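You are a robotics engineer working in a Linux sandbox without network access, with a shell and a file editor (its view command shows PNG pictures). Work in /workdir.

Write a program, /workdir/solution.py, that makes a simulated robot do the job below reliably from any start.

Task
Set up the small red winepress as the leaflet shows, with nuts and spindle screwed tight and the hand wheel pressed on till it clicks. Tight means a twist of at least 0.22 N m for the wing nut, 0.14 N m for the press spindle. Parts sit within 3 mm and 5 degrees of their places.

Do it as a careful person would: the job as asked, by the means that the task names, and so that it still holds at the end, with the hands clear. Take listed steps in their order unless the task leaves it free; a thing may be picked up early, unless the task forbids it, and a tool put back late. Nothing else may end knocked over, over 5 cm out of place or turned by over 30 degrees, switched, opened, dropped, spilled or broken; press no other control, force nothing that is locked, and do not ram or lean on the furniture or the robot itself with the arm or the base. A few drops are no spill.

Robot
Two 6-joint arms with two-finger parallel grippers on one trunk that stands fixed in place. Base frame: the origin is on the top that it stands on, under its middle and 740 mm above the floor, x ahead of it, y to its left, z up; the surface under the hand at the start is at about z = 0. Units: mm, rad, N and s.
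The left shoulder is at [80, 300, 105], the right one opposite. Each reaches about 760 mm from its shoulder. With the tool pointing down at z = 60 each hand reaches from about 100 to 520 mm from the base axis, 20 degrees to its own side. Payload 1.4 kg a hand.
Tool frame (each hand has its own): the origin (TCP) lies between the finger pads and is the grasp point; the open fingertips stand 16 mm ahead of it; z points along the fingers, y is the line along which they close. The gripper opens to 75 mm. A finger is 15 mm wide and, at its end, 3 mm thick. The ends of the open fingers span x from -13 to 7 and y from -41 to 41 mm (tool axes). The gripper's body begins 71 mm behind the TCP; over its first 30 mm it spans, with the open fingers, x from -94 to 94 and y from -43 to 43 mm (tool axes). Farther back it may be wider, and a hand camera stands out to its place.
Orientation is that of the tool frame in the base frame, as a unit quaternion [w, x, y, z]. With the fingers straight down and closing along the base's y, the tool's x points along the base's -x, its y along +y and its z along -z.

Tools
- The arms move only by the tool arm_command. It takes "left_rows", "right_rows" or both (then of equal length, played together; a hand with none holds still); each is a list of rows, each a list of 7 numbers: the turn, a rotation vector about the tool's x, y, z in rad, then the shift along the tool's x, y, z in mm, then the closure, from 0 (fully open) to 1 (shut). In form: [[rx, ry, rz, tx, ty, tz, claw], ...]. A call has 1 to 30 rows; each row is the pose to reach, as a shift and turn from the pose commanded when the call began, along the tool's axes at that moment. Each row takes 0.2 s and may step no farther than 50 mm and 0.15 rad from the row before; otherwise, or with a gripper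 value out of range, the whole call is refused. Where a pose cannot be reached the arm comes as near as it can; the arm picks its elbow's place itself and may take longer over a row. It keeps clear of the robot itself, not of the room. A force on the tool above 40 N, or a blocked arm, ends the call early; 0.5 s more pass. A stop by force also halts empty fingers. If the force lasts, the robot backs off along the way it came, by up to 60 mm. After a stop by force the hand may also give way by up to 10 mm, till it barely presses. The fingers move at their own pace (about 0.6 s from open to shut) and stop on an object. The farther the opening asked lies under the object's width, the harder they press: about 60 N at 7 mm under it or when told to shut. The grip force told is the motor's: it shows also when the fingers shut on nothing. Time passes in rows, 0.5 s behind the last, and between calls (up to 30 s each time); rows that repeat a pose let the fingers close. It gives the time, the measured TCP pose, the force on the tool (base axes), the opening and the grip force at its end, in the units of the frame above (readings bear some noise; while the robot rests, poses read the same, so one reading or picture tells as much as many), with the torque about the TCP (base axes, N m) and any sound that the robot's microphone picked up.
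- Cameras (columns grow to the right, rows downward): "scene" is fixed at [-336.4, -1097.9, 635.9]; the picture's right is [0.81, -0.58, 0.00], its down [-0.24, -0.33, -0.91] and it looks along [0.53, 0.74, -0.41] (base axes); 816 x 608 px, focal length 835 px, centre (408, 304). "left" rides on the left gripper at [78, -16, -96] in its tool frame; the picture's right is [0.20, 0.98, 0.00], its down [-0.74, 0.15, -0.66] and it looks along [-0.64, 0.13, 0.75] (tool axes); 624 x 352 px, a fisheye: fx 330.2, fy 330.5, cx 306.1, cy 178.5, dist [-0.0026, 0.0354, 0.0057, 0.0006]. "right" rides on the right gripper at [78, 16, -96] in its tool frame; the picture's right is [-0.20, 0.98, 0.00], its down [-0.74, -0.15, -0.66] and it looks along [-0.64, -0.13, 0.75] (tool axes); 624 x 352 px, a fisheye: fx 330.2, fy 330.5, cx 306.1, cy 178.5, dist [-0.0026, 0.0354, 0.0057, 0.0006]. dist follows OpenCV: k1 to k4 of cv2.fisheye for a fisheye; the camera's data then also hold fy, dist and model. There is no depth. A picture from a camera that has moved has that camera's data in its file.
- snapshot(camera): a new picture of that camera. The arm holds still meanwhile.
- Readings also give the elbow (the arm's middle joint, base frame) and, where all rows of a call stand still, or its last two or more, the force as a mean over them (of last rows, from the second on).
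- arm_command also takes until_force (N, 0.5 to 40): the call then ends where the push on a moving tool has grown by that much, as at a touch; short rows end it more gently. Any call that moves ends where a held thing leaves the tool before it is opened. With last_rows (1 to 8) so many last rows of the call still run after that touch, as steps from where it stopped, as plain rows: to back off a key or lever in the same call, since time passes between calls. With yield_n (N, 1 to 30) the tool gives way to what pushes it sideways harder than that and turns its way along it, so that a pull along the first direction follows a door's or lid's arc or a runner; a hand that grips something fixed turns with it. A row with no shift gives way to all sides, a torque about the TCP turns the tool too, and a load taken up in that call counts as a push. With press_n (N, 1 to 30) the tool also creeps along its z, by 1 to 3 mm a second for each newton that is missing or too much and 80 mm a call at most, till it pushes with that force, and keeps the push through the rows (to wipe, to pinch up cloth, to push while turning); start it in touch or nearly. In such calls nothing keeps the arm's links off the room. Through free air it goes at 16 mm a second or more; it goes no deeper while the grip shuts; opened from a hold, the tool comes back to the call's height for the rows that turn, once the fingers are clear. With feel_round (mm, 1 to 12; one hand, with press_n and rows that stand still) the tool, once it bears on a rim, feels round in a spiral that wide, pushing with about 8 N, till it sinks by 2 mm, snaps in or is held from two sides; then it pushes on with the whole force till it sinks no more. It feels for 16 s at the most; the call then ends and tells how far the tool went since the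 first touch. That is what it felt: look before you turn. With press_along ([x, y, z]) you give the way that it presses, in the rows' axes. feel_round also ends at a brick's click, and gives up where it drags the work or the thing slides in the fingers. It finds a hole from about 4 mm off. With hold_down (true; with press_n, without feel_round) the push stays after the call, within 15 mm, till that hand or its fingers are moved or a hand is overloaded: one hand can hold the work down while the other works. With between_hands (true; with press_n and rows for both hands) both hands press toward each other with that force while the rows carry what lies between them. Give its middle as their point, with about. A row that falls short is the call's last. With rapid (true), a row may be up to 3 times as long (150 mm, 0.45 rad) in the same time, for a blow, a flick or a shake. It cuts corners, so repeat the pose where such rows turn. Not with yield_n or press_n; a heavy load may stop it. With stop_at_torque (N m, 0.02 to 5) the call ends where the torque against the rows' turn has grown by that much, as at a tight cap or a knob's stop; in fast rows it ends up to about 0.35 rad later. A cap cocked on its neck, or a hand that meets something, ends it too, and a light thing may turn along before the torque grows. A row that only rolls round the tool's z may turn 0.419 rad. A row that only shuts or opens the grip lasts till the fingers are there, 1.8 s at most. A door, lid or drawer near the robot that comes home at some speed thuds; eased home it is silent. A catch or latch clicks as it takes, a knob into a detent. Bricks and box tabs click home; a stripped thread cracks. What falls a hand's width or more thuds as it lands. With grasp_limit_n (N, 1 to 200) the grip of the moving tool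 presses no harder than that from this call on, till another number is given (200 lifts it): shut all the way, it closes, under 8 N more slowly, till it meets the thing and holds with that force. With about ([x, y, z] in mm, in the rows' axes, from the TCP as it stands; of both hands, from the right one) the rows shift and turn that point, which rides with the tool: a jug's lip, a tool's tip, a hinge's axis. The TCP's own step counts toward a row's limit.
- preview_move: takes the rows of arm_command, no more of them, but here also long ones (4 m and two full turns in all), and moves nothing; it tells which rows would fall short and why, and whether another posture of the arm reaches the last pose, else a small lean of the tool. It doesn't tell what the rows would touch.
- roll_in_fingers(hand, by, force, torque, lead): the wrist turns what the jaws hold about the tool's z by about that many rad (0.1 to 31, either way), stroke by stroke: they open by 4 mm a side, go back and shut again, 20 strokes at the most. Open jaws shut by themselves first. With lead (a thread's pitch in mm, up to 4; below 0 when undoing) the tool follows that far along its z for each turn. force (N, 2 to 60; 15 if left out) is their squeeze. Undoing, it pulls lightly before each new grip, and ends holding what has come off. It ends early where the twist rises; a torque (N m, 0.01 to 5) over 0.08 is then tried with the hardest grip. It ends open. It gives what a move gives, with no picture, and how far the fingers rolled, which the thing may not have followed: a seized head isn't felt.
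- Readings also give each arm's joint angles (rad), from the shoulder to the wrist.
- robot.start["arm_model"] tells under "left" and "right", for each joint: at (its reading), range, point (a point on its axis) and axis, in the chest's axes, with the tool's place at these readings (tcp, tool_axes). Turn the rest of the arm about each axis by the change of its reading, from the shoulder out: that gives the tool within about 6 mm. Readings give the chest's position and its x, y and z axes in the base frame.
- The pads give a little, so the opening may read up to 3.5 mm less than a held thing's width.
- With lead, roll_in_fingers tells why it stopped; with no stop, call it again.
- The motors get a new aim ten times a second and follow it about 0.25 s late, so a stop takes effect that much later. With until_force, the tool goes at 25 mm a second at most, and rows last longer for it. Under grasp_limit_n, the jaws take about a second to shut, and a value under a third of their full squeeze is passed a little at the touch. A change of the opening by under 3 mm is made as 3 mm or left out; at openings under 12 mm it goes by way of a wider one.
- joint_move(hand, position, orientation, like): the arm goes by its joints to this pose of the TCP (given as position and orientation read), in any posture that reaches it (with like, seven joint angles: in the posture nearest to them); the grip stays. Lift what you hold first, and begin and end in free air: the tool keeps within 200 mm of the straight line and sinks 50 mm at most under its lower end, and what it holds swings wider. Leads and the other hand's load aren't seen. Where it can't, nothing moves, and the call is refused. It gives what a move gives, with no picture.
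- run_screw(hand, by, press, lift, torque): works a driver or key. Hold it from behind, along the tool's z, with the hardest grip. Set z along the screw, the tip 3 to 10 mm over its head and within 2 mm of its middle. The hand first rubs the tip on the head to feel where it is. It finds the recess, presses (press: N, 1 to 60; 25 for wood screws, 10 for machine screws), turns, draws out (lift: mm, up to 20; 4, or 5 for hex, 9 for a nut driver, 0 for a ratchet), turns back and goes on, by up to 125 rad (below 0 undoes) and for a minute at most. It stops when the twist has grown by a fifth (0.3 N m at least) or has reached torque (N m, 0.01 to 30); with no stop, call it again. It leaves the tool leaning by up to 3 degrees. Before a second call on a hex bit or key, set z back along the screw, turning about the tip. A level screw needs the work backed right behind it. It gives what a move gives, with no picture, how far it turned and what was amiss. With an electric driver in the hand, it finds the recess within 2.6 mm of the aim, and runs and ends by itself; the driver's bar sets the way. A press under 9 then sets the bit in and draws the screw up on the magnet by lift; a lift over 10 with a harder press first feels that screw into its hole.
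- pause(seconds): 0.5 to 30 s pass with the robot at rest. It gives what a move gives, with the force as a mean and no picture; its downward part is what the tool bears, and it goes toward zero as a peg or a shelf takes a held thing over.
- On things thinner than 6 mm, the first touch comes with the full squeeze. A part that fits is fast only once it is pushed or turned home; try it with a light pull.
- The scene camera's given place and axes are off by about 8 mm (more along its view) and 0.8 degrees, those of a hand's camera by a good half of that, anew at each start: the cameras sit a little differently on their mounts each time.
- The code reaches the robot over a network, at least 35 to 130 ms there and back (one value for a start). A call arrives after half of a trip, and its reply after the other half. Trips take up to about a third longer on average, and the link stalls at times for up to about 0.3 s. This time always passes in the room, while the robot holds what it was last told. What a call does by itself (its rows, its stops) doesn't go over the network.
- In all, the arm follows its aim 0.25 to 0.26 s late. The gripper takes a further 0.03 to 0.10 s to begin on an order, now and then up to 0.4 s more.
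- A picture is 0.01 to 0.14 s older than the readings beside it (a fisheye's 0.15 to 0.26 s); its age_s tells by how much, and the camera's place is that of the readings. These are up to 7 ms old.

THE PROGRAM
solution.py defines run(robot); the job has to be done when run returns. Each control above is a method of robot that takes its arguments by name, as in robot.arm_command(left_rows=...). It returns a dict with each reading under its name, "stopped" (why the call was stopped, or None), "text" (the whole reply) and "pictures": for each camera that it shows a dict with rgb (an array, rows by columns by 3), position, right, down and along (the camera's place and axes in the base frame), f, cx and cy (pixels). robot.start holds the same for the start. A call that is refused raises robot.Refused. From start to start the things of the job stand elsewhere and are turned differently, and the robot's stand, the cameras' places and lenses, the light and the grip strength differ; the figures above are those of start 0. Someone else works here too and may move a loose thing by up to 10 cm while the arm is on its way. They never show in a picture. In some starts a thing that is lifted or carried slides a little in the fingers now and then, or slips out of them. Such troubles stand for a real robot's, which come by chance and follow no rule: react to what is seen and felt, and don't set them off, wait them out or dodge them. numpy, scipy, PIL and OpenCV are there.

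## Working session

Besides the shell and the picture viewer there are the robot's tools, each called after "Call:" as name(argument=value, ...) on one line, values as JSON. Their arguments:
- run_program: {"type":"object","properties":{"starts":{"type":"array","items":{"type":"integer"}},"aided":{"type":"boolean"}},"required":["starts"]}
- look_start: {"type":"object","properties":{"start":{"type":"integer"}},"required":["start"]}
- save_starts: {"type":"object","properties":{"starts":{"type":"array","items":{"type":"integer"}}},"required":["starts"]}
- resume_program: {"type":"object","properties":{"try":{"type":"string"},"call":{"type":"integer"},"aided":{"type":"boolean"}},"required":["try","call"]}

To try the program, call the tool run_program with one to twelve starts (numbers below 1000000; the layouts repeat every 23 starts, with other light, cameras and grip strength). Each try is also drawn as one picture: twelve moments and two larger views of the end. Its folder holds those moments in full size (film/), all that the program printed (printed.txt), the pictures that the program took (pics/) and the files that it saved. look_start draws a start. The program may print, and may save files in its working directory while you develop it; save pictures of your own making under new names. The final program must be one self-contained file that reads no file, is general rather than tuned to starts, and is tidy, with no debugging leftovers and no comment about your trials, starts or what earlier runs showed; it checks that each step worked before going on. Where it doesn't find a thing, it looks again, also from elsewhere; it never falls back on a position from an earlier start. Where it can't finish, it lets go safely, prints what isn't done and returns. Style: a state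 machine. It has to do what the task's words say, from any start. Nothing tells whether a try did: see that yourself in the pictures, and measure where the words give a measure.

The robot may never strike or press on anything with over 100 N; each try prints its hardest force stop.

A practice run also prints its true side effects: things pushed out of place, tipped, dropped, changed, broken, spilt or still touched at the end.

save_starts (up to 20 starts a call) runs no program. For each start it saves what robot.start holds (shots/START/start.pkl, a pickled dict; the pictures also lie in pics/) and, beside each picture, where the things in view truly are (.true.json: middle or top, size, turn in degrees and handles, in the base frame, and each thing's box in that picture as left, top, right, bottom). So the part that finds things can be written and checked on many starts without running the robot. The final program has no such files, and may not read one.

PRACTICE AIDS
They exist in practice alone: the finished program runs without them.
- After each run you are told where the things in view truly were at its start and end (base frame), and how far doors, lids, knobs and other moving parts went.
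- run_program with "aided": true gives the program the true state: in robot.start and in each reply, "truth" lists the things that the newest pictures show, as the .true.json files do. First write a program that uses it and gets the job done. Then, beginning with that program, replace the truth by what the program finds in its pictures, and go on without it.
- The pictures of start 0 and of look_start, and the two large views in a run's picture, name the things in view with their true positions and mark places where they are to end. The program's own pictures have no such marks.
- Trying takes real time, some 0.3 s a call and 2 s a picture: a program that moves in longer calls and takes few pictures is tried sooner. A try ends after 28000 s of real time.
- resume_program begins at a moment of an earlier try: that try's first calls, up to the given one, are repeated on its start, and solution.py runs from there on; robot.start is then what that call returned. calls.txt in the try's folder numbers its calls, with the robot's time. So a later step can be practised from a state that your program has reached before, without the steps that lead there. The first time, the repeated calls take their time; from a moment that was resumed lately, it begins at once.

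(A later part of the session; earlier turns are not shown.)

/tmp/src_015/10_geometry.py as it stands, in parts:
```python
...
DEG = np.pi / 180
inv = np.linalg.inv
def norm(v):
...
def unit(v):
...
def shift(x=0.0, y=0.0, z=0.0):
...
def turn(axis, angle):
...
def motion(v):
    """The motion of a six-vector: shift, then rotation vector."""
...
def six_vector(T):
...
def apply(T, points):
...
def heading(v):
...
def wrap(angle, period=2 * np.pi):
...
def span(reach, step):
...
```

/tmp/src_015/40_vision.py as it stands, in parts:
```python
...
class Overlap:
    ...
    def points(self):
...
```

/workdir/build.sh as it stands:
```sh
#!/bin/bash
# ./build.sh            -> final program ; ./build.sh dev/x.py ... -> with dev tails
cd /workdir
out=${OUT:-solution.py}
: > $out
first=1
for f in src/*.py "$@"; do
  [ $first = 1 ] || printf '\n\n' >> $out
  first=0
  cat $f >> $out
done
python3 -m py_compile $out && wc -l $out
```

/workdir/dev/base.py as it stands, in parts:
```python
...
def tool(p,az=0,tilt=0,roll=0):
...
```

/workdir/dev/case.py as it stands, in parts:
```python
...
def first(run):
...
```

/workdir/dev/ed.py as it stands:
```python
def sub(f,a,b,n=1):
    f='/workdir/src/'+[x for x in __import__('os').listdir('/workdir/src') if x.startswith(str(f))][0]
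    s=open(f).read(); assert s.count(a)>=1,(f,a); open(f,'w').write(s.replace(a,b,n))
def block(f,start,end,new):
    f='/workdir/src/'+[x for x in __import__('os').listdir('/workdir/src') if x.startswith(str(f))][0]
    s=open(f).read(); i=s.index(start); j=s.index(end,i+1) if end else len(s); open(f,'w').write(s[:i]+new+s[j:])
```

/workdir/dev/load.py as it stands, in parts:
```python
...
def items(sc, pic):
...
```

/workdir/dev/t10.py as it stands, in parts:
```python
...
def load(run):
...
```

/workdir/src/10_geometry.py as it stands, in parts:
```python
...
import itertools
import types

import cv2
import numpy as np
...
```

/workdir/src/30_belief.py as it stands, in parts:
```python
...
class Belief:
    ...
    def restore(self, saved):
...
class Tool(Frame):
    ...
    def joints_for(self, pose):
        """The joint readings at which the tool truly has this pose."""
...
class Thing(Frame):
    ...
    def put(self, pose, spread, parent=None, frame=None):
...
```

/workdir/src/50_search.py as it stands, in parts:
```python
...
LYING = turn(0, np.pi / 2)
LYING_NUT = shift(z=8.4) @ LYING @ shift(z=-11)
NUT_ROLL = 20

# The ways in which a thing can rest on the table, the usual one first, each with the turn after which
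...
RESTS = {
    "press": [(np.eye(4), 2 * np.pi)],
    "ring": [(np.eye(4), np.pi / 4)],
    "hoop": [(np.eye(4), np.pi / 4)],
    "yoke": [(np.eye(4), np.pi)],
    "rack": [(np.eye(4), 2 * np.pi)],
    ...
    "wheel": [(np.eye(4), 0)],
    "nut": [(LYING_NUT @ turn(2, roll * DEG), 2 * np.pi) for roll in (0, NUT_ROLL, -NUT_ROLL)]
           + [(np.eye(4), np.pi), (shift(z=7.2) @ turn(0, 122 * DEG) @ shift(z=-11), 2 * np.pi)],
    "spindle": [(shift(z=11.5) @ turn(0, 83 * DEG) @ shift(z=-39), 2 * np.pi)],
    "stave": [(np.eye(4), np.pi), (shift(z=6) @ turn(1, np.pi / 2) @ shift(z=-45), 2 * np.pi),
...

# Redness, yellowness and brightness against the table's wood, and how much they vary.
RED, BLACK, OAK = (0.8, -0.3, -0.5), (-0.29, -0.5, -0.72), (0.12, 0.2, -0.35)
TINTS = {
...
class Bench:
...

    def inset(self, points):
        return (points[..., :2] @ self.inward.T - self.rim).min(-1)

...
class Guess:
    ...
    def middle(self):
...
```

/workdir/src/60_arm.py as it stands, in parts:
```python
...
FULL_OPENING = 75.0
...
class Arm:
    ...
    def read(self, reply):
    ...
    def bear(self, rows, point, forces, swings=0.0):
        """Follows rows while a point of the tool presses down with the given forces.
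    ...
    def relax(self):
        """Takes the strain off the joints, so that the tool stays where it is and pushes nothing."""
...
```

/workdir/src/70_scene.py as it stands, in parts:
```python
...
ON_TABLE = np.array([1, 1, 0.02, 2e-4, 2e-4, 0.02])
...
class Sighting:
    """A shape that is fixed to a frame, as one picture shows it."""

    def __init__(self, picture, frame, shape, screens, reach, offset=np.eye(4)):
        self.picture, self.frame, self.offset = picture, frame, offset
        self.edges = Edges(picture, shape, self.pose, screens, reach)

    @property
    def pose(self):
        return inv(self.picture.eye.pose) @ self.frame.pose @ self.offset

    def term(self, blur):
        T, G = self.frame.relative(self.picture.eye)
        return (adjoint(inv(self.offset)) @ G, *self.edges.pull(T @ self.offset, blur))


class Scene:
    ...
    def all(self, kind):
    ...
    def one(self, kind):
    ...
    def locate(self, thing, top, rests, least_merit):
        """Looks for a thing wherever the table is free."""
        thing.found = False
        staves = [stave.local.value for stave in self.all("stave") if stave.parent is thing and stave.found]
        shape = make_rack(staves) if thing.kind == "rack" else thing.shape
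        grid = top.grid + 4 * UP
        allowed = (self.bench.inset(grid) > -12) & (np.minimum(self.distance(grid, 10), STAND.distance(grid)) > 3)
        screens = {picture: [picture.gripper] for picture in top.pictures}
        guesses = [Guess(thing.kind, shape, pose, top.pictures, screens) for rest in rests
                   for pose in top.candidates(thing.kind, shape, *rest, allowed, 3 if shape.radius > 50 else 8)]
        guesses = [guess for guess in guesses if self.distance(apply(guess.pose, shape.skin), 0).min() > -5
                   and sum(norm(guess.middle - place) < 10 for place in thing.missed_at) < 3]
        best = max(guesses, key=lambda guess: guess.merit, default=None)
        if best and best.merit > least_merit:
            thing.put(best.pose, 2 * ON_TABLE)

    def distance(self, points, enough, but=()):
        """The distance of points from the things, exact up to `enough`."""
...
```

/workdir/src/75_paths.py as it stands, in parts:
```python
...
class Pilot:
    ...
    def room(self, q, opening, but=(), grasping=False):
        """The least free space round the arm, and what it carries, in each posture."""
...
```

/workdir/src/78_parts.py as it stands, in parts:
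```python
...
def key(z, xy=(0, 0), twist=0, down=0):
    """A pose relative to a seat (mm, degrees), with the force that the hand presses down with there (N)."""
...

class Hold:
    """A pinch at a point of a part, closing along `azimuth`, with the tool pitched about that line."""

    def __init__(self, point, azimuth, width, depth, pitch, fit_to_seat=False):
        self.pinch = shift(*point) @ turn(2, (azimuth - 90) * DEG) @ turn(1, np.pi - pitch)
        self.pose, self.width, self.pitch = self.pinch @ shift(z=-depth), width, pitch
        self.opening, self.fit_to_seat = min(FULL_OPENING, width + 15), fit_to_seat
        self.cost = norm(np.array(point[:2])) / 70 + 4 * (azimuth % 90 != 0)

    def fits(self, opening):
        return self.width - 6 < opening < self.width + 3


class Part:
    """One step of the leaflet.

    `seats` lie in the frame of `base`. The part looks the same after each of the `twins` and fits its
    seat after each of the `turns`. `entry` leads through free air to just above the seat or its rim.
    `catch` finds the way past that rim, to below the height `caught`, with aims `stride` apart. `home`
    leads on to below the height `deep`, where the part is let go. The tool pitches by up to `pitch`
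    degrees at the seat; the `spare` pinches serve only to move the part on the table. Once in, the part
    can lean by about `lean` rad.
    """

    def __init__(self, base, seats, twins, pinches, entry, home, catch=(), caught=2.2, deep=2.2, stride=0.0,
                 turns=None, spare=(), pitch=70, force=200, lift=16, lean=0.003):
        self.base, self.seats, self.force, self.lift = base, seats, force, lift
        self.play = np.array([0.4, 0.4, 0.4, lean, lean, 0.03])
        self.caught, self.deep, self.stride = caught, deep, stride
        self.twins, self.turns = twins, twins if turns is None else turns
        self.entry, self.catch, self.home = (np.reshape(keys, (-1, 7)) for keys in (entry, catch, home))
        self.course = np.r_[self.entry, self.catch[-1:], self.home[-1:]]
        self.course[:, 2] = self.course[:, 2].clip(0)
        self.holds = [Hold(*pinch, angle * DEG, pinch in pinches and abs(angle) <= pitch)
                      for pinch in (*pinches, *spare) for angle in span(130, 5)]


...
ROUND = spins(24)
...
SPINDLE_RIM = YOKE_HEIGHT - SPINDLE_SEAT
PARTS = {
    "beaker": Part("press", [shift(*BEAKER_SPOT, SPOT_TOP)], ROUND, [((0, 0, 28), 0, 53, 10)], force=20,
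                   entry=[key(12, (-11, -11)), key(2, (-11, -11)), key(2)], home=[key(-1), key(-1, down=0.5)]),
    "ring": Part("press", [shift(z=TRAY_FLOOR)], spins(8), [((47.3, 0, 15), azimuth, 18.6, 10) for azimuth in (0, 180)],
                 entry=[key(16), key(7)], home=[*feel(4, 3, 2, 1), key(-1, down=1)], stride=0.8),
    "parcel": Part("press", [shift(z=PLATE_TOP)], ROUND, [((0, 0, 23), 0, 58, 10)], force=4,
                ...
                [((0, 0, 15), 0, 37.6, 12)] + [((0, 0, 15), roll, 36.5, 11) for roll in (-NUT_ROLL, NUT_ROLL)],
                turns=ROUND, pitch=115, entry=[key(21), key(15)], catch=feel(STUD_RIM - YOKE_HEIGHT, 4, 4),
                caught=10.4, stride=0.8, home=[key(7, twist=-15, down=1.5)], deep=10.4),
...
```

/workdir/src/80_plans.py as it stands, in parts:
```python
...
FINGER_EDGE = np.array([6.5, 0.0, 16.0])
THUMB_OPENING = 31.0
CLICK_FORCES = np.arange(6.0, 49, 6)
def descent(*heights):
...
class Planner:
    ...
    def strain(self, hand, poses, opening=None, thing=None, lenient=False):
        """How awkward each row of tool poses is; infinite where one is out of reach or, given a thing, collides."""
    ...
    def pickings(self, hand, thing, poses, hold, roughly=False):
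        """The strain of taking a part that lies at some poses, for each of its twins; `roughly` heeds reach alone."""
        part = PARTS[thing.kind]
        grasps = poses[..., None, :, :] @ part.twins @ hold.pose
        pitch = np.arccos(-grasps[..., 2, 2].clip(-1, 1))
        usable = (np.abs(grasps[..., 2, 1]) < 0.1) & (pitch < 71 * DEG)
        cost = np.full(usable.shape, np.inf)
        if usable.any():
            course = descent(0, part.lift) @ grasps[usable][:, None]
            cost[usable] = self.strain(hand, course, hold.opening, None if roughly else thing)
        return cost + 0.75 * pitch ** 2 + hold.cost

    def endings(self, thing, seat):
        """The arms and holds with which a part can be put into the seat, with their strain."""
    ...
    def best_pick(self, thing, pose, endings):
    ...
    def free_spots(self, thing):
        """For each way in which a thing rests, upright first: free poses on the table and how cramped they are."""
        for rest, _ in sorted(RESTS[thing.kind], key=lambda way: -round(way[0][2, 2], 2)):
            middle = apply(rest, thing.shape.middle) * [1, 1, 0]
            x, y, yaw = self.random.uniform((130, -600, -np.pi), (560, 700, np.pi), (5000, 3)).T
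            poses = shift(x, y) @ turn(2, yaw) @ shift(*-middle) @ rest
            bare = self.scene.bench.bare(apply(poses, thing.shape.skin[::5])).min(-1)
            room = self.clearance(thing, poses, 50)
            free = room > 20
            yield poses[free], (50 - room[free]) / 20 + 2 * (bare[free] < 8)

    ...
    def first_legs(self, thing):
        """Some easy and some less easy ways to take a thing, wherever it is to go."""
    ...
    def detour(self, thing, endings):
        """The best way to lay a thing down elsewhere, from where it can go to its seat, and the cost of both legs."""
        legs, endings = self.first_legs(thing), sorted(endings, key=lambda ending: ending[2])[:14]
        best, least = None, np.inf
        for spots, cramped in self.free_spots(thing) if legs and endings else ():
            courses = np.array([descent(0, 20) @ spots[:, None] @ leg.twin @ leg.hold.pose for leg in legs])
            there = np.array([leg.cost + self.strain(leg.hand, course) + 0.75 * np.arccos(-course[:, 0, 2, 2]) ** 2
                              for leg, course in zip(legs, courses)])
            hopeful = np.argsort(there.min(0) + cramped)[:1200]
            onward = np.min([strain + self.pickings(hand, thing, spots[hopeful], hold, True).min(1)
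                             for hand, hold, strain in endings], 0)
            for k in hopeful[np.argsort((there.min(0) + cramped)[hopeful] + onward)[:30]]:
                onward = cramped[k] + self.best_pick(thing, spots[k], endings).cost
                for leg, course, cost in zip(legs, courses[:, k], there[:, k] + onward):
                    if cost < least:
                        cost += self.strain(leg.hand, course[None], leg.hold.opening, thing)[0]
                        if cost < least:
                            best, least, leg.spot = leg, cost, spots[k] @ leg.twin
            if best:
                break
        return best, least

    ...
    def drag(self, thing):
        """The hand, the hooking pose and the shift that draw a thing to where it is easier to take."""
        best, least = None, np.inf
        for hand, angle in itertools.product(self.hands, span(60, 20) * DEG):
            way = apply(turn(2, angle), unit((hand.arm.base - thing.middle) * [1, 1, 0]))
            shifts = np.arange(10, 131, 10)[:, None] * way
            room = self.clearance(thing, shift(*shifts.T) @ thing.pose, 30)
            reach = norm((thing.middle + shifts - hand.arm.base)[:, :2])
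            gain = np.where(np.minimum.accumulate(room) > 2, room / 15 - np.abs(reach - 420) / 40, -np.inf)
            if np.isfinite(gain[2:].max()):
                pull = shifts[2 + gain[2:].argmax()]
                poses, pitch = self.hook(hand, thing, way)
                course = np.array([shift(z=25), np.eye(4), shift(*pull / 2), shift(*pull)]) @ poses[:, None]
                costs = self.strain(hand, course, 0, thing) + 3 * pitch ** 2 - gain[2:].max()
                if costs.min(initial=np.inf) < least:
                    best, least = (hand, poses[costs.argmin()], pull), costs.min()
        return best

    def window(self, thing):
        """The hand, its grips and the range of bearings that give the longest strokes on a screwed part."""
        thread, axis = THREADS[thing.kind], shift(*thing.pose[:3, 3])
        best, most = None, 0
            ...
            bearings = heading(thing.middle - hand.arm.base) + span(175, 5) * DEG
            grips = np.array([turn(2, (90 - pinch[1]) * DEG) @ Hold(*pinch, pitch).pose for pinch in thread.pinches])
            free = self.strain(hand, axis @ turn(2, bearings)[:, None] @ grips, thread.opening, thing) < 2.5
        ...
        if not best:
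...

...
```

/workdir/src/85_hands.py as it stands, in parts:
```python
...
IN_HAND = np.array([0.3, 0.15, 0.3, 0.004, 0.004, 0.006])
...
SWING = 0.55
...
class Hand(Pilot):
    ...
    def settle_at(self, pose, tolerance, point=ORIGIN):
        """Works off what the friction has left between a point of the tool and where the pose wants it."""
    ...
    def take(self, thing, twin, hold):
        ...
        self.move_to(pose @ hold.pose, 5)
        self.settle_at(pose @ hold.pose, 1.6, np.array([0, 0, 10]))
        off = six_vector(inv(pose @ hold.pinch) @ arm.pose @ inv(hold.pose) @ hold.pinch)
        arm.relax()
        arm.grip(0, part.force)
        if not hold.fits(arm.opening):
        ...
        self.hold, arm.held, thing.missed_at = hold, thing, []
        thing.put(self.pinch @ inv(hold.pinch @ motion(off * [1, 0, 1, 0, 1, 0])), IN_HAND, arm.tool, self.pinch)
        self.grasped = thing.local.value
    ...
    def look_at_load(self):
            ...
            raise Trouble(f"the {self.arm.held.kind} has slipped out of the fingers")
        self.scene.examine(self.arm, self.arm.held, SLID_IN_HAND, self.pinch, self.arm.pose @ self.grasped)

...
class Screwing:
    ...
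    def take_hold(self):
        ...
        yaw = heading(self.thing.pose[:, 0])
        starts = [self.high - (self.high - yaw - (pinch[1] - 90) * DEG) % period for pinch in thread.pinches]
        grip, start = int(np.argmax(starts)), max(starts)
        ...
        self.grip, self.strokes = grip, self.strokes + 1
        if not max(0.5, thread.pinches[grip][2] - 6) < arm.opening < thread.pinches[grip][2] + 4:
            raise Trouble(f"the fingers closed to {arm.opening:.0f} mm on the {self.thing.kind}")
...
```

```bash
cd /workdir && export OMP_NUM_THREADS=1 OPENBLAS_NUM_THREADS=1
(timeout 560 python3 dev/t18.py 008_start13 008_start14 008_start1 014_start15 014_start10 > /tmp/a.txt 2>&1 &) ; timeout 560 python3 dev/t18.py 014_start40 015_start0 015_start2 015_start6 015_start21 > /tmp/b.txt 2>&1; sleep 20; cat /tmp/a.txt /tmp/b.txt
```

```text
008_start13 30s [347.1  243.73] be l0 0.9, ri l20 2.3, pa l10 2.5, st l20w 1.2, st l30 1.9, st l30 1.7, st l20w 1.1, st l20 1.6, st l25 1.6, st l15 1.6, st l25 1.6, hoop NONE(end 38) drag l 130 p45, ho l30 3.4, pl l25 1.3, yo l35 5.3, nu r85 3.0, WIN l p40 130, nu r95 3.6, WIN l p30 120, spin NONE(end 30) drag l 130 p25, sp r75 2.1, WIN l p45 120, wh l45 3.0, THUMB l p60 az30 F48.0 [ 0.    0.09  0.13  0.29  0.3  -0.  ]
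008_start14 49s [348.94 243.73] be l10 1.0, ri l20 2.3, pa l35 3.1, st l20w 1.2, st l20w 1.1, st l30 1.9, st l20 1.8, st l30 1.9, st l25 1.8, st l15 1.8, st l25 1.9, ho l40 3.8, pl l25 1.3, yo l-35 4.6, nut NONE(end 113) drag r 130 p35, nu r85 3.1, WIN l p30 120, nut NONE(end 88) drag r 130 p55, nut NONE(end 88) drag r 120 p15, nu r90 3.3, WIN l p35 120, sp l70 2.5, WIN l p50 120, wh l30 2.0, THUMB l p60 az30 F48.0 [0.   0.1  0.13 0.3  0.29 0.  ]
008_start1 32s [341.01 235.64] be l0 0.8, ri l15 2.2, pa l20 2.3, st l20w 1.2, st l30 1.8, st l20w 1.1, st l20 1.6, st l30 1.8, st l25 1.7, st l15 1.7, st l25 1.7, ho l40 3.8, pl l45 1.9, yo l-35 4.1, nu r55 2.3, WIN l p45 130, nut NONE(end 98) drag r 130 p25, nu r90 3.3, WIN l p30 120, sp l90 3.1, WIN l p40 120, wh l30 2.0, THUMB l p60 az30 F48.0 [-0.    0.09  0.13  0.28  0.3  -0.  ]
014_start15 22s [355.67 237.05] be l0 0.9, ri l15 2.2, pa l20 2.3, st l25w 1.2, st l25w 1.2, st l35 1.9, st l30 1.8, st l20 1.8, st l25 1.6, st l20 1.7, st l25 1.6, ho l45 4.2, pl l30 1.3, yo l0 0.4>>, yo r45 4.4, nu l90 3.4, WIN l p45 125, nu r100 3.8, WIN l p35 120, sp r125 2.0>>, sp l55 1.7, WIN l p50 120, wh l30 2.0, THUMB l p60 az30 F48.0 [-0.    0.1   0.13  0.31  0.29  0.  ]
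014_start40 20s [ 347.82 -117.78] be r-10 1.5, ri l20 2.2, pa r10 2.3, st r35w 1.5, st r35 1.9, st r35 1.8, st r45 2.1, st r40 2.1, st r50 2.4, st l30 2.1, st r50w 4.1, ho l30 3.5, pl r25 1.3, yo r30 2.6, nu r85 3.1, WIN r p35 125, nu r90 3.6, WIN r p45 130, sp r-60 2.2, WIN r p55 130, wh r30 1.9, THUMB r p50 az70 F48.0 [ 0.    0.12  0.13  0.33  0.2  -0.  ]
015_start0 32s [ 346.67 -109.12] be r15 1.1, ri l20 2.2, pa r10 2.3, st l30 1.5, st r40 2.1, st r45 3.1, st r50 2.4, st l40 2.1, st r60 3.1, st l30 1.9, st l30 2.0, ho l30 3.4, pl r25 1.3, yo r30 2.7, nu r-45 3.0, WIN r p40 125, nut NONE(end 116) drag r 130 p15, nu r80 2.8, WIN r p45 130, sp r75 2.4, WIN r p60 130, wh r30 2.0, THUMB r p55 az80 F48.0 [ 0.    0.12  0.12  0.27  0.28 -0.  ]
015_start2 25s [353.92 238.86] be l-10 1.0, ri l15 2.2, pa r45 3.7, st l25w 1.2, st l20w 1.2, st l35 2.0, st l20 1.8, st l30 1.7, st l25 1.8, st l20 1.7, st l25 1.7, ho l45 4.2, pl l30 1.3, yo l40 6.2, nu r60 2.2, WIN l p35 120, nut NONE(end 99) NODRAG, WIN l p40 120, sp r-85 3.2>>, sp r65 1.8, WIN l p50 120, wh l30 2.0, THUMB l p60 az30 F48.0 [-0.    0.1   0.13  0.29  0.3   0.  ]
015_start6 45s [ 351.69 -162.09] be r20 1.2, ri l25 2.4, pa l35 3.6, st r25w 1.2, st r40 2.4, st l20 0.6>>, st r30 1.5, st r50w 5.0, st l45 2.4, st l45w 5.4, st l35 2.7, st r50w 4.0, ho r30 3.5, pl r25 1.3, yo l45 3.1, nu r75 2.5, WIN r p30 120, nut NONE(end 113) drag r 130 p35, nut NONE(end 113) drag l 130 p45, nu r80 2.5, WIN r p45 130, sp r80 2.5, WIN r p40 120, wh r30 2.0, THUMB r p55 az70 F48.0 [ 0.    0.11  0.12  0.28  0.27 -0.  ]
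015_start21 24s [ 343.43 -160.14] be r20 1.2, ri r20 2.2, pa r-15 3.2, st r25w 1.3, st r40 2.5, st l15 0.6>>, st r30 1.5, st r50w 4.9, st l45 2.3, st l45w 5.3, st l35 2.4, st r50w 4.1, ho l35 3.6, pl r25 1.2, yo r30 3.0, nu r60 2.2, WIN r p25 120, nu r95 3.7, WIN r p40 130, sp r-90 0.8>>, sp r55 1.6, WIN r p40 120, wh r30 1.9, THUMB r p55 az70 F48.0 [ 0.    0.1   0.12  0.28  0.27 -0.  ]
```

```bash
cd /workdir && export OMP_NUM_THREADS=1 OPENBLAS_NUM_THREADS=1; cat > dev/w13.py <<'EOF'
exec(open('/workdir/dev/load.py').read())
for run in sys.argv[1:]:
    sc=restore(f'/workdir/v/{run}.scene');pil=[Hand(sc,a) for a in sc.arms];pl=Planner(sc,pil);out=[]
    for t in sc.all('nut')+sc.all('spindle')+sc.all('hoop'):
        h=min(pil,key=lambda h:norm(t.middle-h.arm.base));d=t.middle-h.arm.base
        legs=pl.first_legs(t)
        out.append(f'{t.kind[:3]} {h.arm.hand[0]} ({t.middle[0]:.0f},{t.middle[1]:.0f}) r{norm(d[:2]):.0f} ax{wrap(heading(t.pose[:,2])-heading(d))/DEG:.0f} legs {len(legs)}')
    print(run,' | '.join(out))
EOF
python3 dev/w13.py 008_start13 008_start14 008_start1 014_start15 014_start10 014_start40 015_start0 015_start2 015_start6 015_start21; cat /tmp/a.txt | tail -1; ls shots | tr '\n' ' '
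```

```text
008_start13 nut r (151,-94) r225 ax114 legs 15 | nut r (487,-156) r451 ax12 legs 8 | spi r (389,-100) r385 ax-37 legs 0 | hoo l (638,711) r709 ax1 legs 0
008_start14 nut r (600,-61) r590 ax86 legs 0 | nut r (665,-32) r662 ax-36 legs 0 | spi l (493,47) r502 ax105 legs 14 | hoo l (519,723) r624 ax63 legs 11
008_start1 nut l (269,43) r332 ax-129 legs 15 | nut r (577,-39) r580 ax11 legs 3 | spi l (449,56) r460 ax47 legs 16 | hoo l (536,703) r623 ax-20 legs 9
014_start15 nut l (283,15) r362 ax129 legs 11 | nut l (472,131) r445 ax69 legs 14 | spi r (638,-28) r639 ax-29 legs 4 | hoo l (525,729) r633 ax49 legs 2
014_start10 nut r (488,-420) r444 ax77 legs 14 | nut r (482,-117) r460 ax73 legs 10 | spi r (581,-281) r521 ax-178 legs 12 | hoo l (603,299) r543 ax161 legs 15
014_start40 nut r (451,-384) r400 ax-19 legs 9 | nut r (486,-136) r457 ax46 legs 9 | spi r (336,-308) r276 ax156 legs 16 | hoo l (502,351) r445 ax-17 legs 17
015_start0 nut r (572,-463) r537 ax-70 legs 2 | nut r (470,-277) r411 ax172 legs 10 | spi r (283,-373) r234 ax38 legs 15 | hoo l (509,378) r456 ax101 legs 17
015_start2 nut l (260,29) r337 ax-160 legs 16 | nut r (483,-180) r439 ax-141 legs 5 | spi r (418,-100) r410 ax148 legs 1 | hoo l (632,623) r657 ax39 legs 4
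015_start6 nut r (117,-403) r117 ax-159 legs 0 | nut r (250,-538) r305 ax45 legs 13 | spi r (300,-387) r255 ax102 legs 16 | hoo l (411,183) r370 ax-8 legs 17
015_start21 nut r (201,-459) r213 ax-72 legs 14 | nut r (462,-562) r480 ax-64 legs 13 | spi r (569,-431) r526 ax63 legs 15 | hoo l (545,164) r504 ax-43 legs 16
014_start10 39s [ 356.41 -111.79] be r10 1.1, ri l20 2.2, pa r25 2.4, st r25w 1.3, st r55 3.6, st l5 0.7>>, st r30 1.5, st r50w 4.6, st r50w 4.3, st l50w 4.7, st l45w 5.7, st r50w 4.3, ho l30 3.4, pl r30 1.3, yo l40 2.8, nu r80 3.0, WIN r p35 120, nut NONE(end 119) drag r 80 p15, nu r105 7.4 (6s), WIN l p55 130, sp r-45 2.2, WIN r p45 120, wh r30 2.1, THUMB r p55 az-10 F48.0 [ 0.    0.12  0.13  0.32 -0.25  0.  ]
0 1 10 11 12 13 14 15 16 17 18 19 2 20 21 22 23 25 26 27 28 29 3 30 31 32 33 34 35 36 37 38 39 4 5 6 7 8 9 
```

```bash
cd /workdir && python3 -c "
import cv2,numpy as np
a=[cv2.imread(f'/tmp/top_{r}.png') for r in ('008_start13','015_start2')]
cv2.imwrite('v/a.png',cv2.resize(np.vstack([x[20:370] for x in a]),None,fx=1.6,fy=1.6,interpolation=cv2.INTER_CUBIC))"
```

```text
(no output)
```

View /workdir/v/a.png

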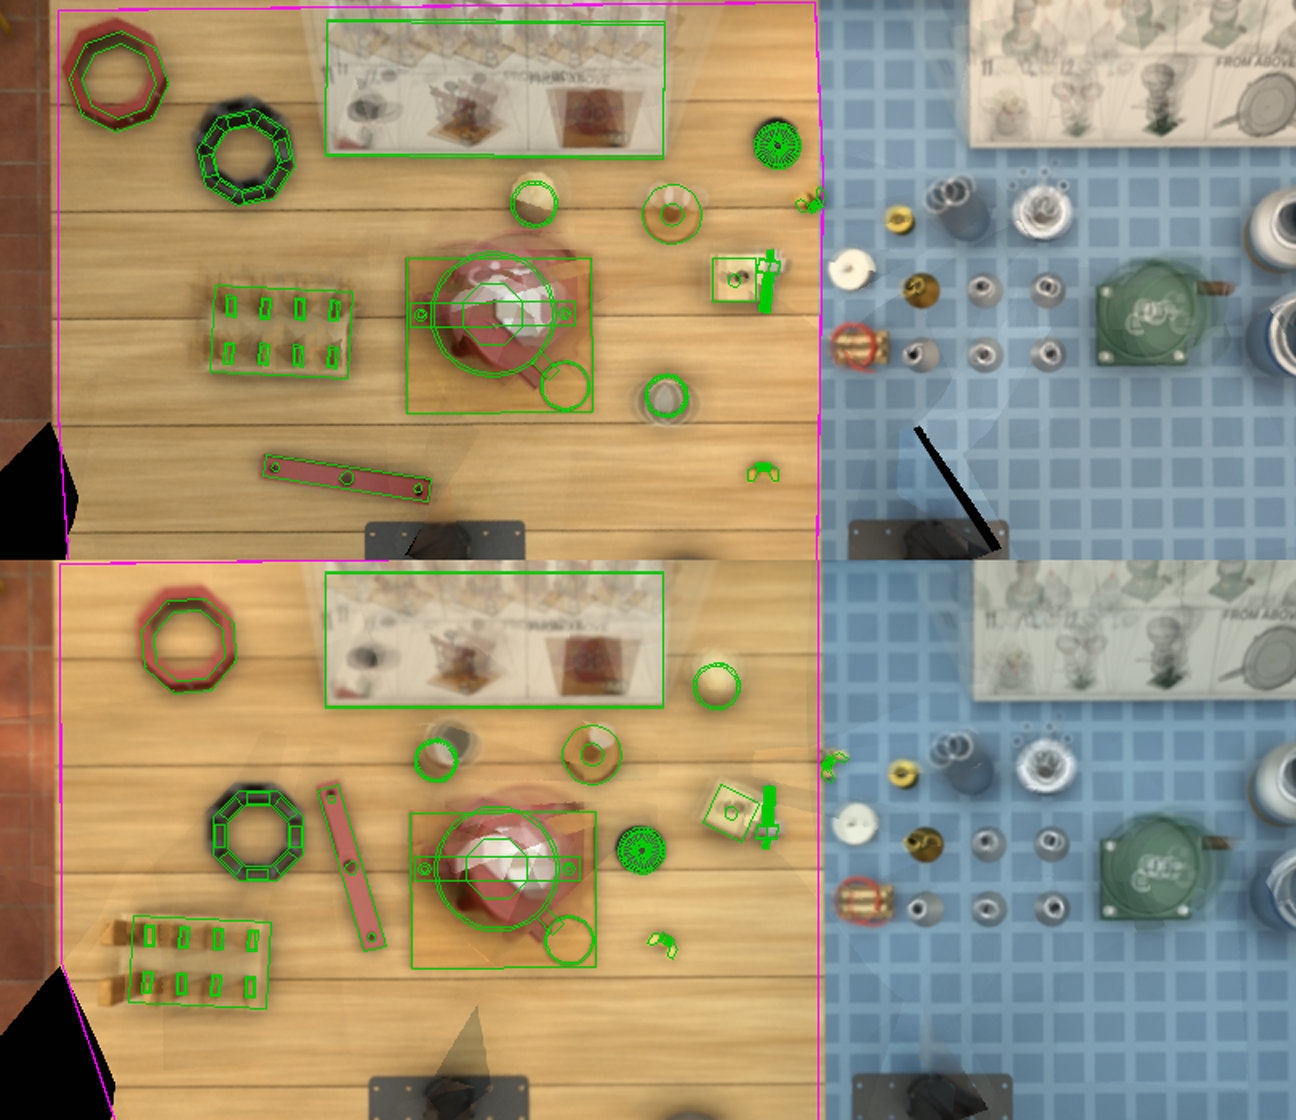

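```bash
cd /workdir && python3 - <<'EOF'
import json,glob,numpy as np
for s in range(23):
    T={}
    for f in glob.glob(f'shots/{s}/pics/*.true.json'):
        d=json.load(open(f)); L=d if isinstance(d,list) else d.get('things',d)
        for t in L: T[(t['name'],tuple(t['centre'][:2]))]=t
    p=[t for t in T.values() if 'base' in t['name'] or 'winepress' in t['name']]
    o=[f"{t['name'].split()[-1][:3]}({t['centre'][0]:.0f},{t['centre'][1]:.0f})" for t in T.values() if any(k in t['name'] for k in('nut','spindle','hoop'))]
    print(s,p[0]['centre'][:2] if p else '',' '.join(o))
EOF
```

```text
0  hoo(518,374) nut(575,-464) nut(475,-278)
1  hoo(539,709) nut(285,47) nut(594,-29)
2  hoo(632,621) nut(478,-177) nut(258,33)
3  hoo(595,333) nut(561,-387) nut(488,-420)
4  hoo(475,326) nut(449,-214) nut(435,-152)
5  hoo(535,266) nut(462,-515) nut(644,-467)
6  hoo(410,184) nut(121,-400) nut(255,-535)
7  hoo(547,338) nut(598,-381) nut(500,-97)
8  hoo(502,332) nut(235,-348) nut(316,-283)
9  hoo(556,369) nut(442,-237) nut(393,-496)
10  hoo(603,296) nut(479,-418) nut(478,-116)
11  hoo(634,197) nut(512,-147) spi(468,-447)
12  hoo(505,346) nut(484,-377) nut(540,-404)
13  hoo(645,704) nut(490,-157) nut(155,-95)
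14  hoo(523,718) nut(667,-35) nut(602,-63)
15  hoo(513,734) nut(471,138) nut(285,18)
16  hoo(429,361) nut(425,-209) nut(438,-492)
17  hoo(501,359) nut(491,-126) nut(459,-375)
18  hoo(556,352) nut(312,-278) nut(491,-129)
19  hoo(503,293) nut(278,-394) nut(253,-466)
20  hoo(454,342) nut(404,-497) nut(446,-38)
21  hoo(555,162) nut(468,-562) nut(209,-458)
22  hoo(611,366) nut(468,-224) nut(187,-266)
```

```bash
cd /workdir && cat > /tmp/ed5.py <<'EOF'
exec(open('/workdir/dev/ed.py').read())
sub(50,'NUT_ROLL = 20\n','')
block(50,'    "nut": [(LYING_NUT','    "spindle": [(shift','''    "nut": [(LYING_NUT, 2 * np.pi), (np.eye(4), np.pi), (TIPPED_NUT, 2 * np.pi),
            (LYING_NUT @ turn(2, 20 * DEG), 2 * np.pi), (LYING_NUT @ turn(2, -20 * DEG), 2 * np.pi)],
''')
sub(50,'LYING_NUT = shift(z=8.4) @ LYING @ shift(z=-11)\n','LYING_NUT = shift(z=8.4) @ LYING @ shift(z=-11)\nTIPPED_NUT = shift(z=7.2) @ turn(0, 122 * DEG) @ shift(z=-11)\n')
sub(50,'''
# Redness, yellowness''','''
# The ways to lay a thing down, the best first. A nut that is laid with its wings level rolls over.
STEADY_RESTS = RESTS | {"nut": RESTS["nut"][1:]}

# Redness, yellowness''')
sub(50,'''    def inset(self, points):''','''    def take_in(self, points):
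        """Moves the rim out past points at which a part was found."""
        self.rim = np.minimum(self.rim, (points[:, :2] @ self.inward.T).min(0))

    def inset(self, points):''')
sub(70,'(self.bench.inset(grid) > -12)','(self.bench.inset(grid) > -30)')
sub(70,'''            thing.put(best.pose, 2 * ON_TABLE)
''','''            thing.put(best.pose, 2 * ON_TABLE)
            self.bench.take_in(apply(best.pose, shape.skin))
''')
block(78,'class Hold:','class Part:','''class Pinch(typing.NamedTuple):
    """The fingers close on a point of a part along `azimuth`, turned by `tilt` about the part's x axis.

    The point lies `depth` ahead of the TCP. For a pinch that only just holds, the fingertips `sink` on to the table.
    """
    point: tuple
    azimuth: float
    width: float
    depth: float
    tilt: float = 0
    sink: float = 0
    leeway: float = 3


class Hold:
    """A pinch, with the tool pitched about the line along which the fingers close."""

    def __init__(self, pinch, pitch, fit_to_seat=False):
        self.pinch = (shift(*pinch.point) @ turn(0, pinch.tilt * DEG) @ turn(2, (pinch.azimuth - 90) * DEG)
                      @ turn(1, np.pi - pitch))
        self.pose, self.pitch, self.fit_to_seat = self.pinch @ shift(z=-pinch.depth), pitch, fit_to_seat
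        self.width, self.sink, self.leeway = pinch.width, pinch.sink, pinch.leeway
        self.opening = min(FULL_OPENING, pinch.width + 15 - pinch.sink)
        self.cost = norm(np.array(pinch.point[:2])) / 70 + pinch.sink

    def fits(self, opening):
        return self.width - 3 - self.leeway < opening < self.width + self.leeway


''')
sub(78,'Hold(*pinch, angle * DEG,','Hold(pinch, angle * DEG,')
s=open('/workdir/src/78_parts.py').read()
import re
head,tail=s.split('PARTS = {')
tail=re.sub(r'\(\((-?[\w.]+, 0, [\d.]+)\), ',r'Pinch((\1), ',tail)
open('/workdir/src/78_parts.py','w').write(head+'PARTS = {'+tail)
block(78,'                [Pinch((0, 0, 15), 0, 37.6, 12)]','                turns=ROUND, pitch=115, entry=[key(21)','''                [Pinch((0, 0, 15), 0, 37.6, 12), Pinch((0, 0, 15), 0, 37.6, 17.5, sink=4)],
                spare=[Pinch((0, 0, 10.9), azimuth, 18, 12, tilt=90, leeway=7) for azimuth in (90, -90)],
''')
sub(10,'import types\n','import types\nimport typing\n')
sub(80,'usable = (np.abs(grasps[..., 2, 1]) < 0.1) & (pitch < 71 * DEG)','usable = (np.abs(grasps[..., 2, 1]) < 0.4) & (pitch < (26 if hold.sink else 71) * DEG)')
sub(80,'''        """For each way in which a thing rests, upright first: free poses on the table and how cramped they are."""
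        for rest, _ in sorted(RESTS[thing.kind], key=lambda way: -round(way[0][2, 2], 2)):''','''        """For each way to lay a thing down: free poses on the table and how cramped they are."""
        for rest, _ in STEADY_RESTS[thing.kind]:''')
block(80,'        legs, endings = self.first_legs','            courses =','''        legs, best, least = self.first_legs(thing), None, np.inf
        for spots, cramped in self.free_spots(thing) if legs and endings else ():
            useful = sorted(endings, key=lambda ending: ending[2] + self.pickings(
                ending[0], thing, spots[:60], ending[1], roughly=True).min(initial=np.inf))[:14]
''')
sub(80,'''                             for hand, hold, strain in endings], 0)''','''                             for hand, hold, strain in useful], 0)''')
sub(80,'self.best_pick(thing, spots[k], endings).cost','self.best_pick(thing, spots[k], useful).cost')
sub(80,'''        for hand, angle in itertools.product(self.hands, span(60, 20) * DEG):
            way = apply(turn(2, angle), unit((hand.arm.base - thing.middle) * [1, 1, 0]))
            shifts = np.arange(10, 131, 10)[:, None] * way
''','''        for hand, angle in itertools.product(self.hands, span(180, 20)[1:] * DEG):
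            way = apply(turn(2, angle), unit((hand.arm.base - thing.middle) * [1, 1, 0]))
            shifts = np.arange(0, 131, 10)[:, None] * way
''')
sub(80,'''            gain = np.where(np.minimum.accumulate(room) > 2, room / 15 - np.abs(reach - 420) / 40, -np.inf)
            if np.isfinite(gain[2:].max()):
                pull = shifts[2 + gain[2:].argmax()]
''','''            free = np.minimum.accumulate(room) > min(2, room[0] - 1)
            gain = np.where(free, room / 12 - np.abs(reach - 400) / 40, -np.inf)
            if gain[3:].max() > gain[0]:
                pull = shifts[3 + gain[3:].argmax()]
''')
sub(80,'- gain[2:].max()','- gain[3:].max()')
sub(80,'turn(2, (90 - pinch[1]) * DEG) @ Hold(*pinch, pitch).pose','turn(2, (90 - pinch.azimuth) * DEG) @ Hold(pinch, pitch).pose')
sub(85,'(pinch[1] - 90)','(pinch.azimuth - 90)')
sub(85,'max(0.5, thread.pinches[grip][2] - 6) < arm.opening < thread.pinches[grip][2] + 4','max(0.5, thread.pinches[grip].width - 6) < arm.opening < thread.pinches[grip].width + 4')
sub(85,'''        self.settle_at(pose @ hold.pose, 1.6, np.array([0, 0, 10]))
        off = six_vector(inv(pose @ hold.pinch) @ arm.pose @ inv(hold.pose) @ hold.pinch)
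        arm.relax()
''','''        self.settle_at(pose @ hold.pose, 1.6, FINGERTIP)
        if hold.sink:
            rows = arm.tool.joints_for(descent(*-hold.sink * np.linspace(0, 1.5, 12).clip(0, 1)) @ pose @ hold.pose)
            arm.bear(rows, FINGERTIP, np.linspace(-1, 1.5, 12).clip(0), SWING * np.linspace(1, 0, 12))
        else:
            arm.relax()
        off = six_vector(inv(pose @ hold.pinch) @ self.pinch_of(hold))
''')
sub(85,'''    @property
    def pinch(self):
        return self.arm.pose @ inv(self.hold.pose) @ self.hold.pinch
''','''    def pinch(self, hold):
        return self.arm.pose @ inv(hold.pose) @ hold.pinch
''')
sub(85,'self.pinch_of(hold)','self.pinch(hold)')
sub(85,'thing.put(self.pinch @ inv(hold.pinch @ motion(off * [1, 0, 1, 0, 1, 0])), IN_HAND, arm.tool, self.pinch)','thing.put(self.pinch(hold) @ inv(hold.pinch @ motion(off * [1, 0, 1, 0, 1, 0])), IN_HAND, arm.tool, self.pinch(hold))')
sub(85,'SLID_IN_HAND, self.pinch, ','SLID_IN_HAND, self.pinch(self.hold), ')
sub(80,'THUMB_OPENING = 31.0','FINGERTIP = np.array([0.0, 0.0, 14.0])\nTHUMB_OPENING = 31.0')
EOF
python3 /tmp/ed5.py; ./build.sh; sed -n '/^PARTS/,$p' src/78_parts.py | head -12;  export OMP_NUM_THREADS=1 OPENBLAS_NUM_THREADS=1
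(python3 dev/t17.py 008_start13 015_start2 > /dev/null; timeout 500 python3 dev/t18.py 008_start13 008_start14 015_start2 > /tmp/a.txt 2>&1 &) ; timeout 500 python3 dev/t18.py 008_start1 015_start0 015_start6 014_start10 > /tmp/b.txt 2>&1; sleep 20; cat /tmp/a.txt /tmp/b.txt | sed 's/st [^h]*ho/ho/'
```

```text
2562 solution.py
PARTS = {
    "beaker": Part("press", [shift(*BEAKER_SPOT, SPOT_TOP)], ROUND, [Pinch((0, 0, 28), 0, 53, 10)], force=20,
                   entry=[key(12, (-11, -11)), key(2, (-11, -11)), key(2)], home=[key(-1), key(-1, down=0.5)]),
    "ring": Part("press", [shift(z=TRAY_FLOOR)], spins(8), [Pinch((47.3, 0, 15), azimuth, 18.6, 10) for azimuth in (0, 180)],
                 entry=[key(16), key(7)], home=[*feel(4, 3, 2, 1), key(-1, down=1)], stride=0.8),
    "parcel": Part("press", [shift(z=PLATE_TOP)], ROUND, [Pinch((0, 0, 23), 0, 58, 10)], force=4,
                   entry=[key(26), key(4)], home=[key(-1), key(-1, down=0.5)]),
    "stave": Part("ring", spins(8) @ shift(x=SLOT_RADIUS), spins(2), [Pinch((0, 0, 78), 0, 12, 8), Pinch((0, 0, 78), 90, 26, 11)],
                  lift=28, entry=[key(33), key(25.5)], catch=feel(RING_HEIGHT, 6, down=2), caught=19, stride=1.6,
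                  home=[key(3, down=1.5)], deep=15, lean=0.015),
    "hoop": Part("ring", [shift(z=STAVE_LENGTH - HOOP_SKIRT)], spins(8),
                 [Pinch((50.4, 0, 14.5), azimuth, 15, 11) for azimuth in (0, 180)], entry=[key(24), key(16.5)],
008_start13 38s [347.1  243.73] be l0 0.9, ri l20 2.3, pa l10 2.5, hoop NONE(end 38) drag l 130 p45, ho l30 3.4, pl l25 1.3, yo l35 5.3, nu r85 3.0, WIN l p40 130, nu r95 3.6, WIN l p30 120, spin NONE(end 30) drag r 80 p15, sp r80 2.9, WIN l p45 120, wh l45 3.0, THUMB l p60 az30 F48.0 [ 0.    0.09  0.13  0.29  0.3  -0.  ]
008_start14 65s [348.94 243.73] be l10 1.0, ri l20 2.3, pa l35 3.1, ho l40 3.8, pl l25 1.3, yo l-35 4.6, nut NONE(end 73) drag r 130 p35, nu r85 3.1, WIN l p30 120, nut NONE(end 56) drag r 130 p55, nut NONE(end 56) drag r 120 p15, nu r90 3.3, WIN l p35 120, sp l70 2.5, WIN l p50 120, wh l30 2.0, THUMB l p60 az30 F48.0 [0.   0.1  0.13 0.3  0.29 0.  ]
015_start2 52s [353.92 238.85] be l-10 1.0, ri l15 2.2, pa r45 3.7, ho l45 4.2, pl l30 1.3, yo l40 6.3, nu r60 2.2, WIN l p35 120, nut NONE(end 60) drag r 50 p5, nut NONE(end 60) drag l 130 p35, nu l95 4.1, WIN l p40 120, sp r-85 3.2>>, sp r65 1.8, WIN l p50 120, wh l30 2.0, THUMB l p60 az30 F48.0 [-0.    0.1   0.13  0.29  0.3   0.  ]
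008_start1 33s [341.01 235.64] be l0 0.8, ri l15 2.2, pa l20 2.3, ho l40 3.8, pl l45 1.9, yo l-35 4.1, nu r55 2.3, WIN l p45 130, nut NONE(end 64) drag r 130 p25, nu r90 3.3, WIN l p30 120, sp l90 3.1, WIN l p40 120, wh l30 2.0, THUMB l p60 az30 F48.0 [-0.    0.09  0.13  0.28  0.3  -0.  ]
015_start0 36s [ 346.67 -109.12] be r15 1.1, ri l20 2.2, pa r10 2.3, ho l30 3.4, pl r25 1.3, yo r30 2.7, nu r-45 3.0, WIN r p40 125, nut NONE(end 67) drag r 130 p15, nu r80 2.8, WIN r p45 130, sp r75 2.4, WIN r p60 130, wh r30 2.0, THUMB r p55 az80 F48.0 [ 0.    0.12  0.12  0.27  0.28 -0.  ]
015_start6 44s [ 351.69 -162.09] be r20 1.2, ri l25 2.4, pa l35 3.6, ho r30 3.5, pl r25 1.3, yo l45 3.1, nu r75 2.5, WIN r p30 120, nut NONE(end 85) drag r 130 p25, nu r-60 2.8, WIN r p45 130, sp r80 2.5, WIN r p40 120, wh r30 2.0, THUMB r p55 az70 F48.0 [ 0.    0.11  0.12  0.28  0.27 -0.  ]
014_start10 29s [ 356.41 -111.79] be r10 1.1, ri l20 2.2, pa r25 2.4, ho l30 3.4, pl r30 1.3, yo l40 2.8, nu r80 3.0, WIN r p35 120, nu r100 9.6 (8s), WIN l p55 130, sp r-45 2.2, WIN r p45 120, wh r30 2.1, THUMB r p55 az-10 F48.0 [ 0.    0.12  0.13  0.32 -0.25  0.  ]
```

```bash
cd /workdir && export OMP_NUM_THREADS=1 OPENBLAS_NUM_THREADS=1; cat > dev/w14.py <<'EOF'
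exec(open('/workdir/dev/load.py').read())
def nm(h): return f'w{h.width:.0f}{"s" if h.sink else ""}p{h.pitch/DEG:.0f}'
for run in sys.argv[1:]:
    sc=restore(f'/workdir/v/{run}.scene');pil=[Hand(sc,a) for a in sc.arms];pl=Planner(sc,pil)
    for kind,part in PARTS.items():
        if kind=='nut': break
        for t,seat in zip(sc.all(kind),part.seats): b=sc.one(part.base);t.put(b.pose@seat,ON_TABLE,b)
    E=pl.endings(sc.one('nut'),PARTS['nut'].seats[1])
    print(run,'endings',' '.join(f'{h.arm.hand[0]}{nm(o)}:{c:.1f}' for h,o,c in E if o.sink))
    for t in sc.all('nut'):
        legs=pl.first_legs(t);print(' legs',' '.join(f'{p.hand.arm.hand[0]}{nm(p.hold)}:{p.cost:.1f}' for p in legs))
        for spots,cr in pl.free_spots(t):
            if not legs: break
            spots=spots[:300]
            th=[pl.strain(l.hand,descent(0,20)@spots[:,None]@l.twin@l.hold.pose,l.hold.opening,t).min() for l in legs]
            on=min((c+pl.pickings(h,t,spots[:40],o).min(),nm(o)) for h,o,c in E)
            print('   rest',np.round(min(th),1),on)
EOF
python3 dev/w14.py 015_start0 008_start1 008_start14 | cut -c1-330
```

```text
015_start0 endings lw38sp25:1.3 lw38sp30:0.8 lw38sp35:0.8 lw38sp40:0.8 lw38sp45:0.9 lw38sp50:1.0 lw38sp55:1.1 lw38sp60:1.2 lw38sp65:1.4 lw38sp70:1.6 lw38sp75:1.7 lw38sp80:1.9 lw38sp85:2.1 lw38sp90:2.4 lw38sp95:2.6 lw38sp100:2.9 lw38sp105:3.7 rw38sp25:0.9 rw38sp30:0.8 rw38sp35:0.8 rw38sp40:0.8 rw38sp45:0.9 rw38sp50:1.0 rw38sp55:1
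 legs rw18p25:0.8 rw18p20:0.8 rw18p30:0.9 rw18p35:1.0 rw38p-110:1.1 rw18p40:1.6 rw38p-115:1.9 rw18p45:3.7 rw38sp-115:6.9
   rest inf (np.float64(1.3831907546243514), 'w38p30')
   rest 0.4 (np.float64(7.582520682017037), 'w38sp100')
   rest 0.8 (np.float64(8.10253440731849), 'w38sp90')
   rest 0.4 (np.float64(8.055565059654995), 'w38sp90')
 legs rw18p0:0.5 rw18p0:0.5 rw18p-5:0.5 rw38p-85:0.5 rw38p-80:0.5 rw18p5:0.5 rw18p5:0.5 rw18p-5:0.5 rw18p10:0.5 rw18p10:0.6 rw18p-15:0.7 rw18p-20:0.7 rw18p-25:0.9 rw18p35:1.2 rw18p45:1.9 rw38sp-95:5.1
   rest inf (np.float64(1.36227924438161), 'w38p30')
   rest 0.4 (np.float64(7.4357447149655735), 'w38sp100')
   rest 0.4 (np.float64(8.097640579124544), 'w38sp90')
   rest 0.4 (np.float64(8.077806695610388), 'w38sp90')
008_start1 endings lw38sp-60:3.5 lw38sp-55:2.7 lw38sp-50:2.4 lw38sp-45:2.3 lw38sp-40:2.4 lw38sp-35:2.7 lw38sp-30:3.5 lw38sp15:2.6 lw38sp20:1.0 lw38sp25:0.8 lw38sp30:0.8 lw38sp35:0.8 lw38sp40:0.8 lw38sp45:0.9 lw38sp50:1.0 lw38sp55:1.1 lw38sp60:1.3 lw38sp65:1.4 lw38sp70:1.6 lw38sp75:1.8 lw38sp80:2.1 lw38sp85:2.3 lw38sp90:2.6 lw38s
 legs lw38p-90:0.4 lw18p0:0.4 lw18p5:0.4 lw38p-85:0.4 lw18p10:0.5 lw38p-80:0.5 lw18p-5:0.5 rw18p15:0.6 lw18p15:0.6 lw18p-10:0.6 rw38p-65:0.7 rw38p-60:0.9 lw38p-55:1.0 lw18p-20:1.3 lw38p70:1.8 rw38sp-65:4.5 lw38sp75:6.9
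   rest inf (np.float64(1.324585448555643), 'w38p25')
   rest inf (np.float64(8.000427799006014), 'w38sp100')
   rest 0.4 (np.float64(8.121068220362668), 'w38sp90')
   rest 0.4 (np.float64(8.132934681164457), 'w38sp90')
 legs rw38p120:1.0 rw38p125:1.1 rw38p130:1.2
   rest inf (np.float64(1.328284419658112), 'w38p25')
   rest 1.1 (np.float64(8.099462253230598), 'w38sp100')
   rest inf (np.float64(8.136813525334095), 'w38sp90')
   rest inf (np.float64(8.114340441742447), 'w38sp90')
008_start14 endings lw38sp-55:3.6 lw38sp-50:3.1 lw38sp-45:2.9 lw38sp-40:3.1 lw38sp-35:3.9 lw38sp20:1.1 lw38sp25:0.8 lw38sp30:0.8 lw38sp35:0.8 lw38sp40:0.9 lw38sp45:0.9 lw38sp50:1.0 lw38sp55:1.1 lw38sp60:1.3 lw38sp65:1.4 lw38sp70:1.6 lw38sp75:1.8 lw38sp80:2.1 lw38sp85:2.3 lw38sp90:2.6 lw38sp95:3.0 rw38sp75:2.9 rw38sp80:3.4 rw38sp
 legs rw18p35:1.1 rw18p40:1.3 rw18p45:1.4 rw18p30:1.5
   rest inf (np.float64(1.348956843204848), 'w38p25')
   rest inf (np.float64(8.06591368816867), 'w38sp100')
   rest 0.4 (np.float64(8.145574271546002), 'w38sp90')
   rest inf (np.float64(8.171380432214274), 'w38sp90')
 legs 
```

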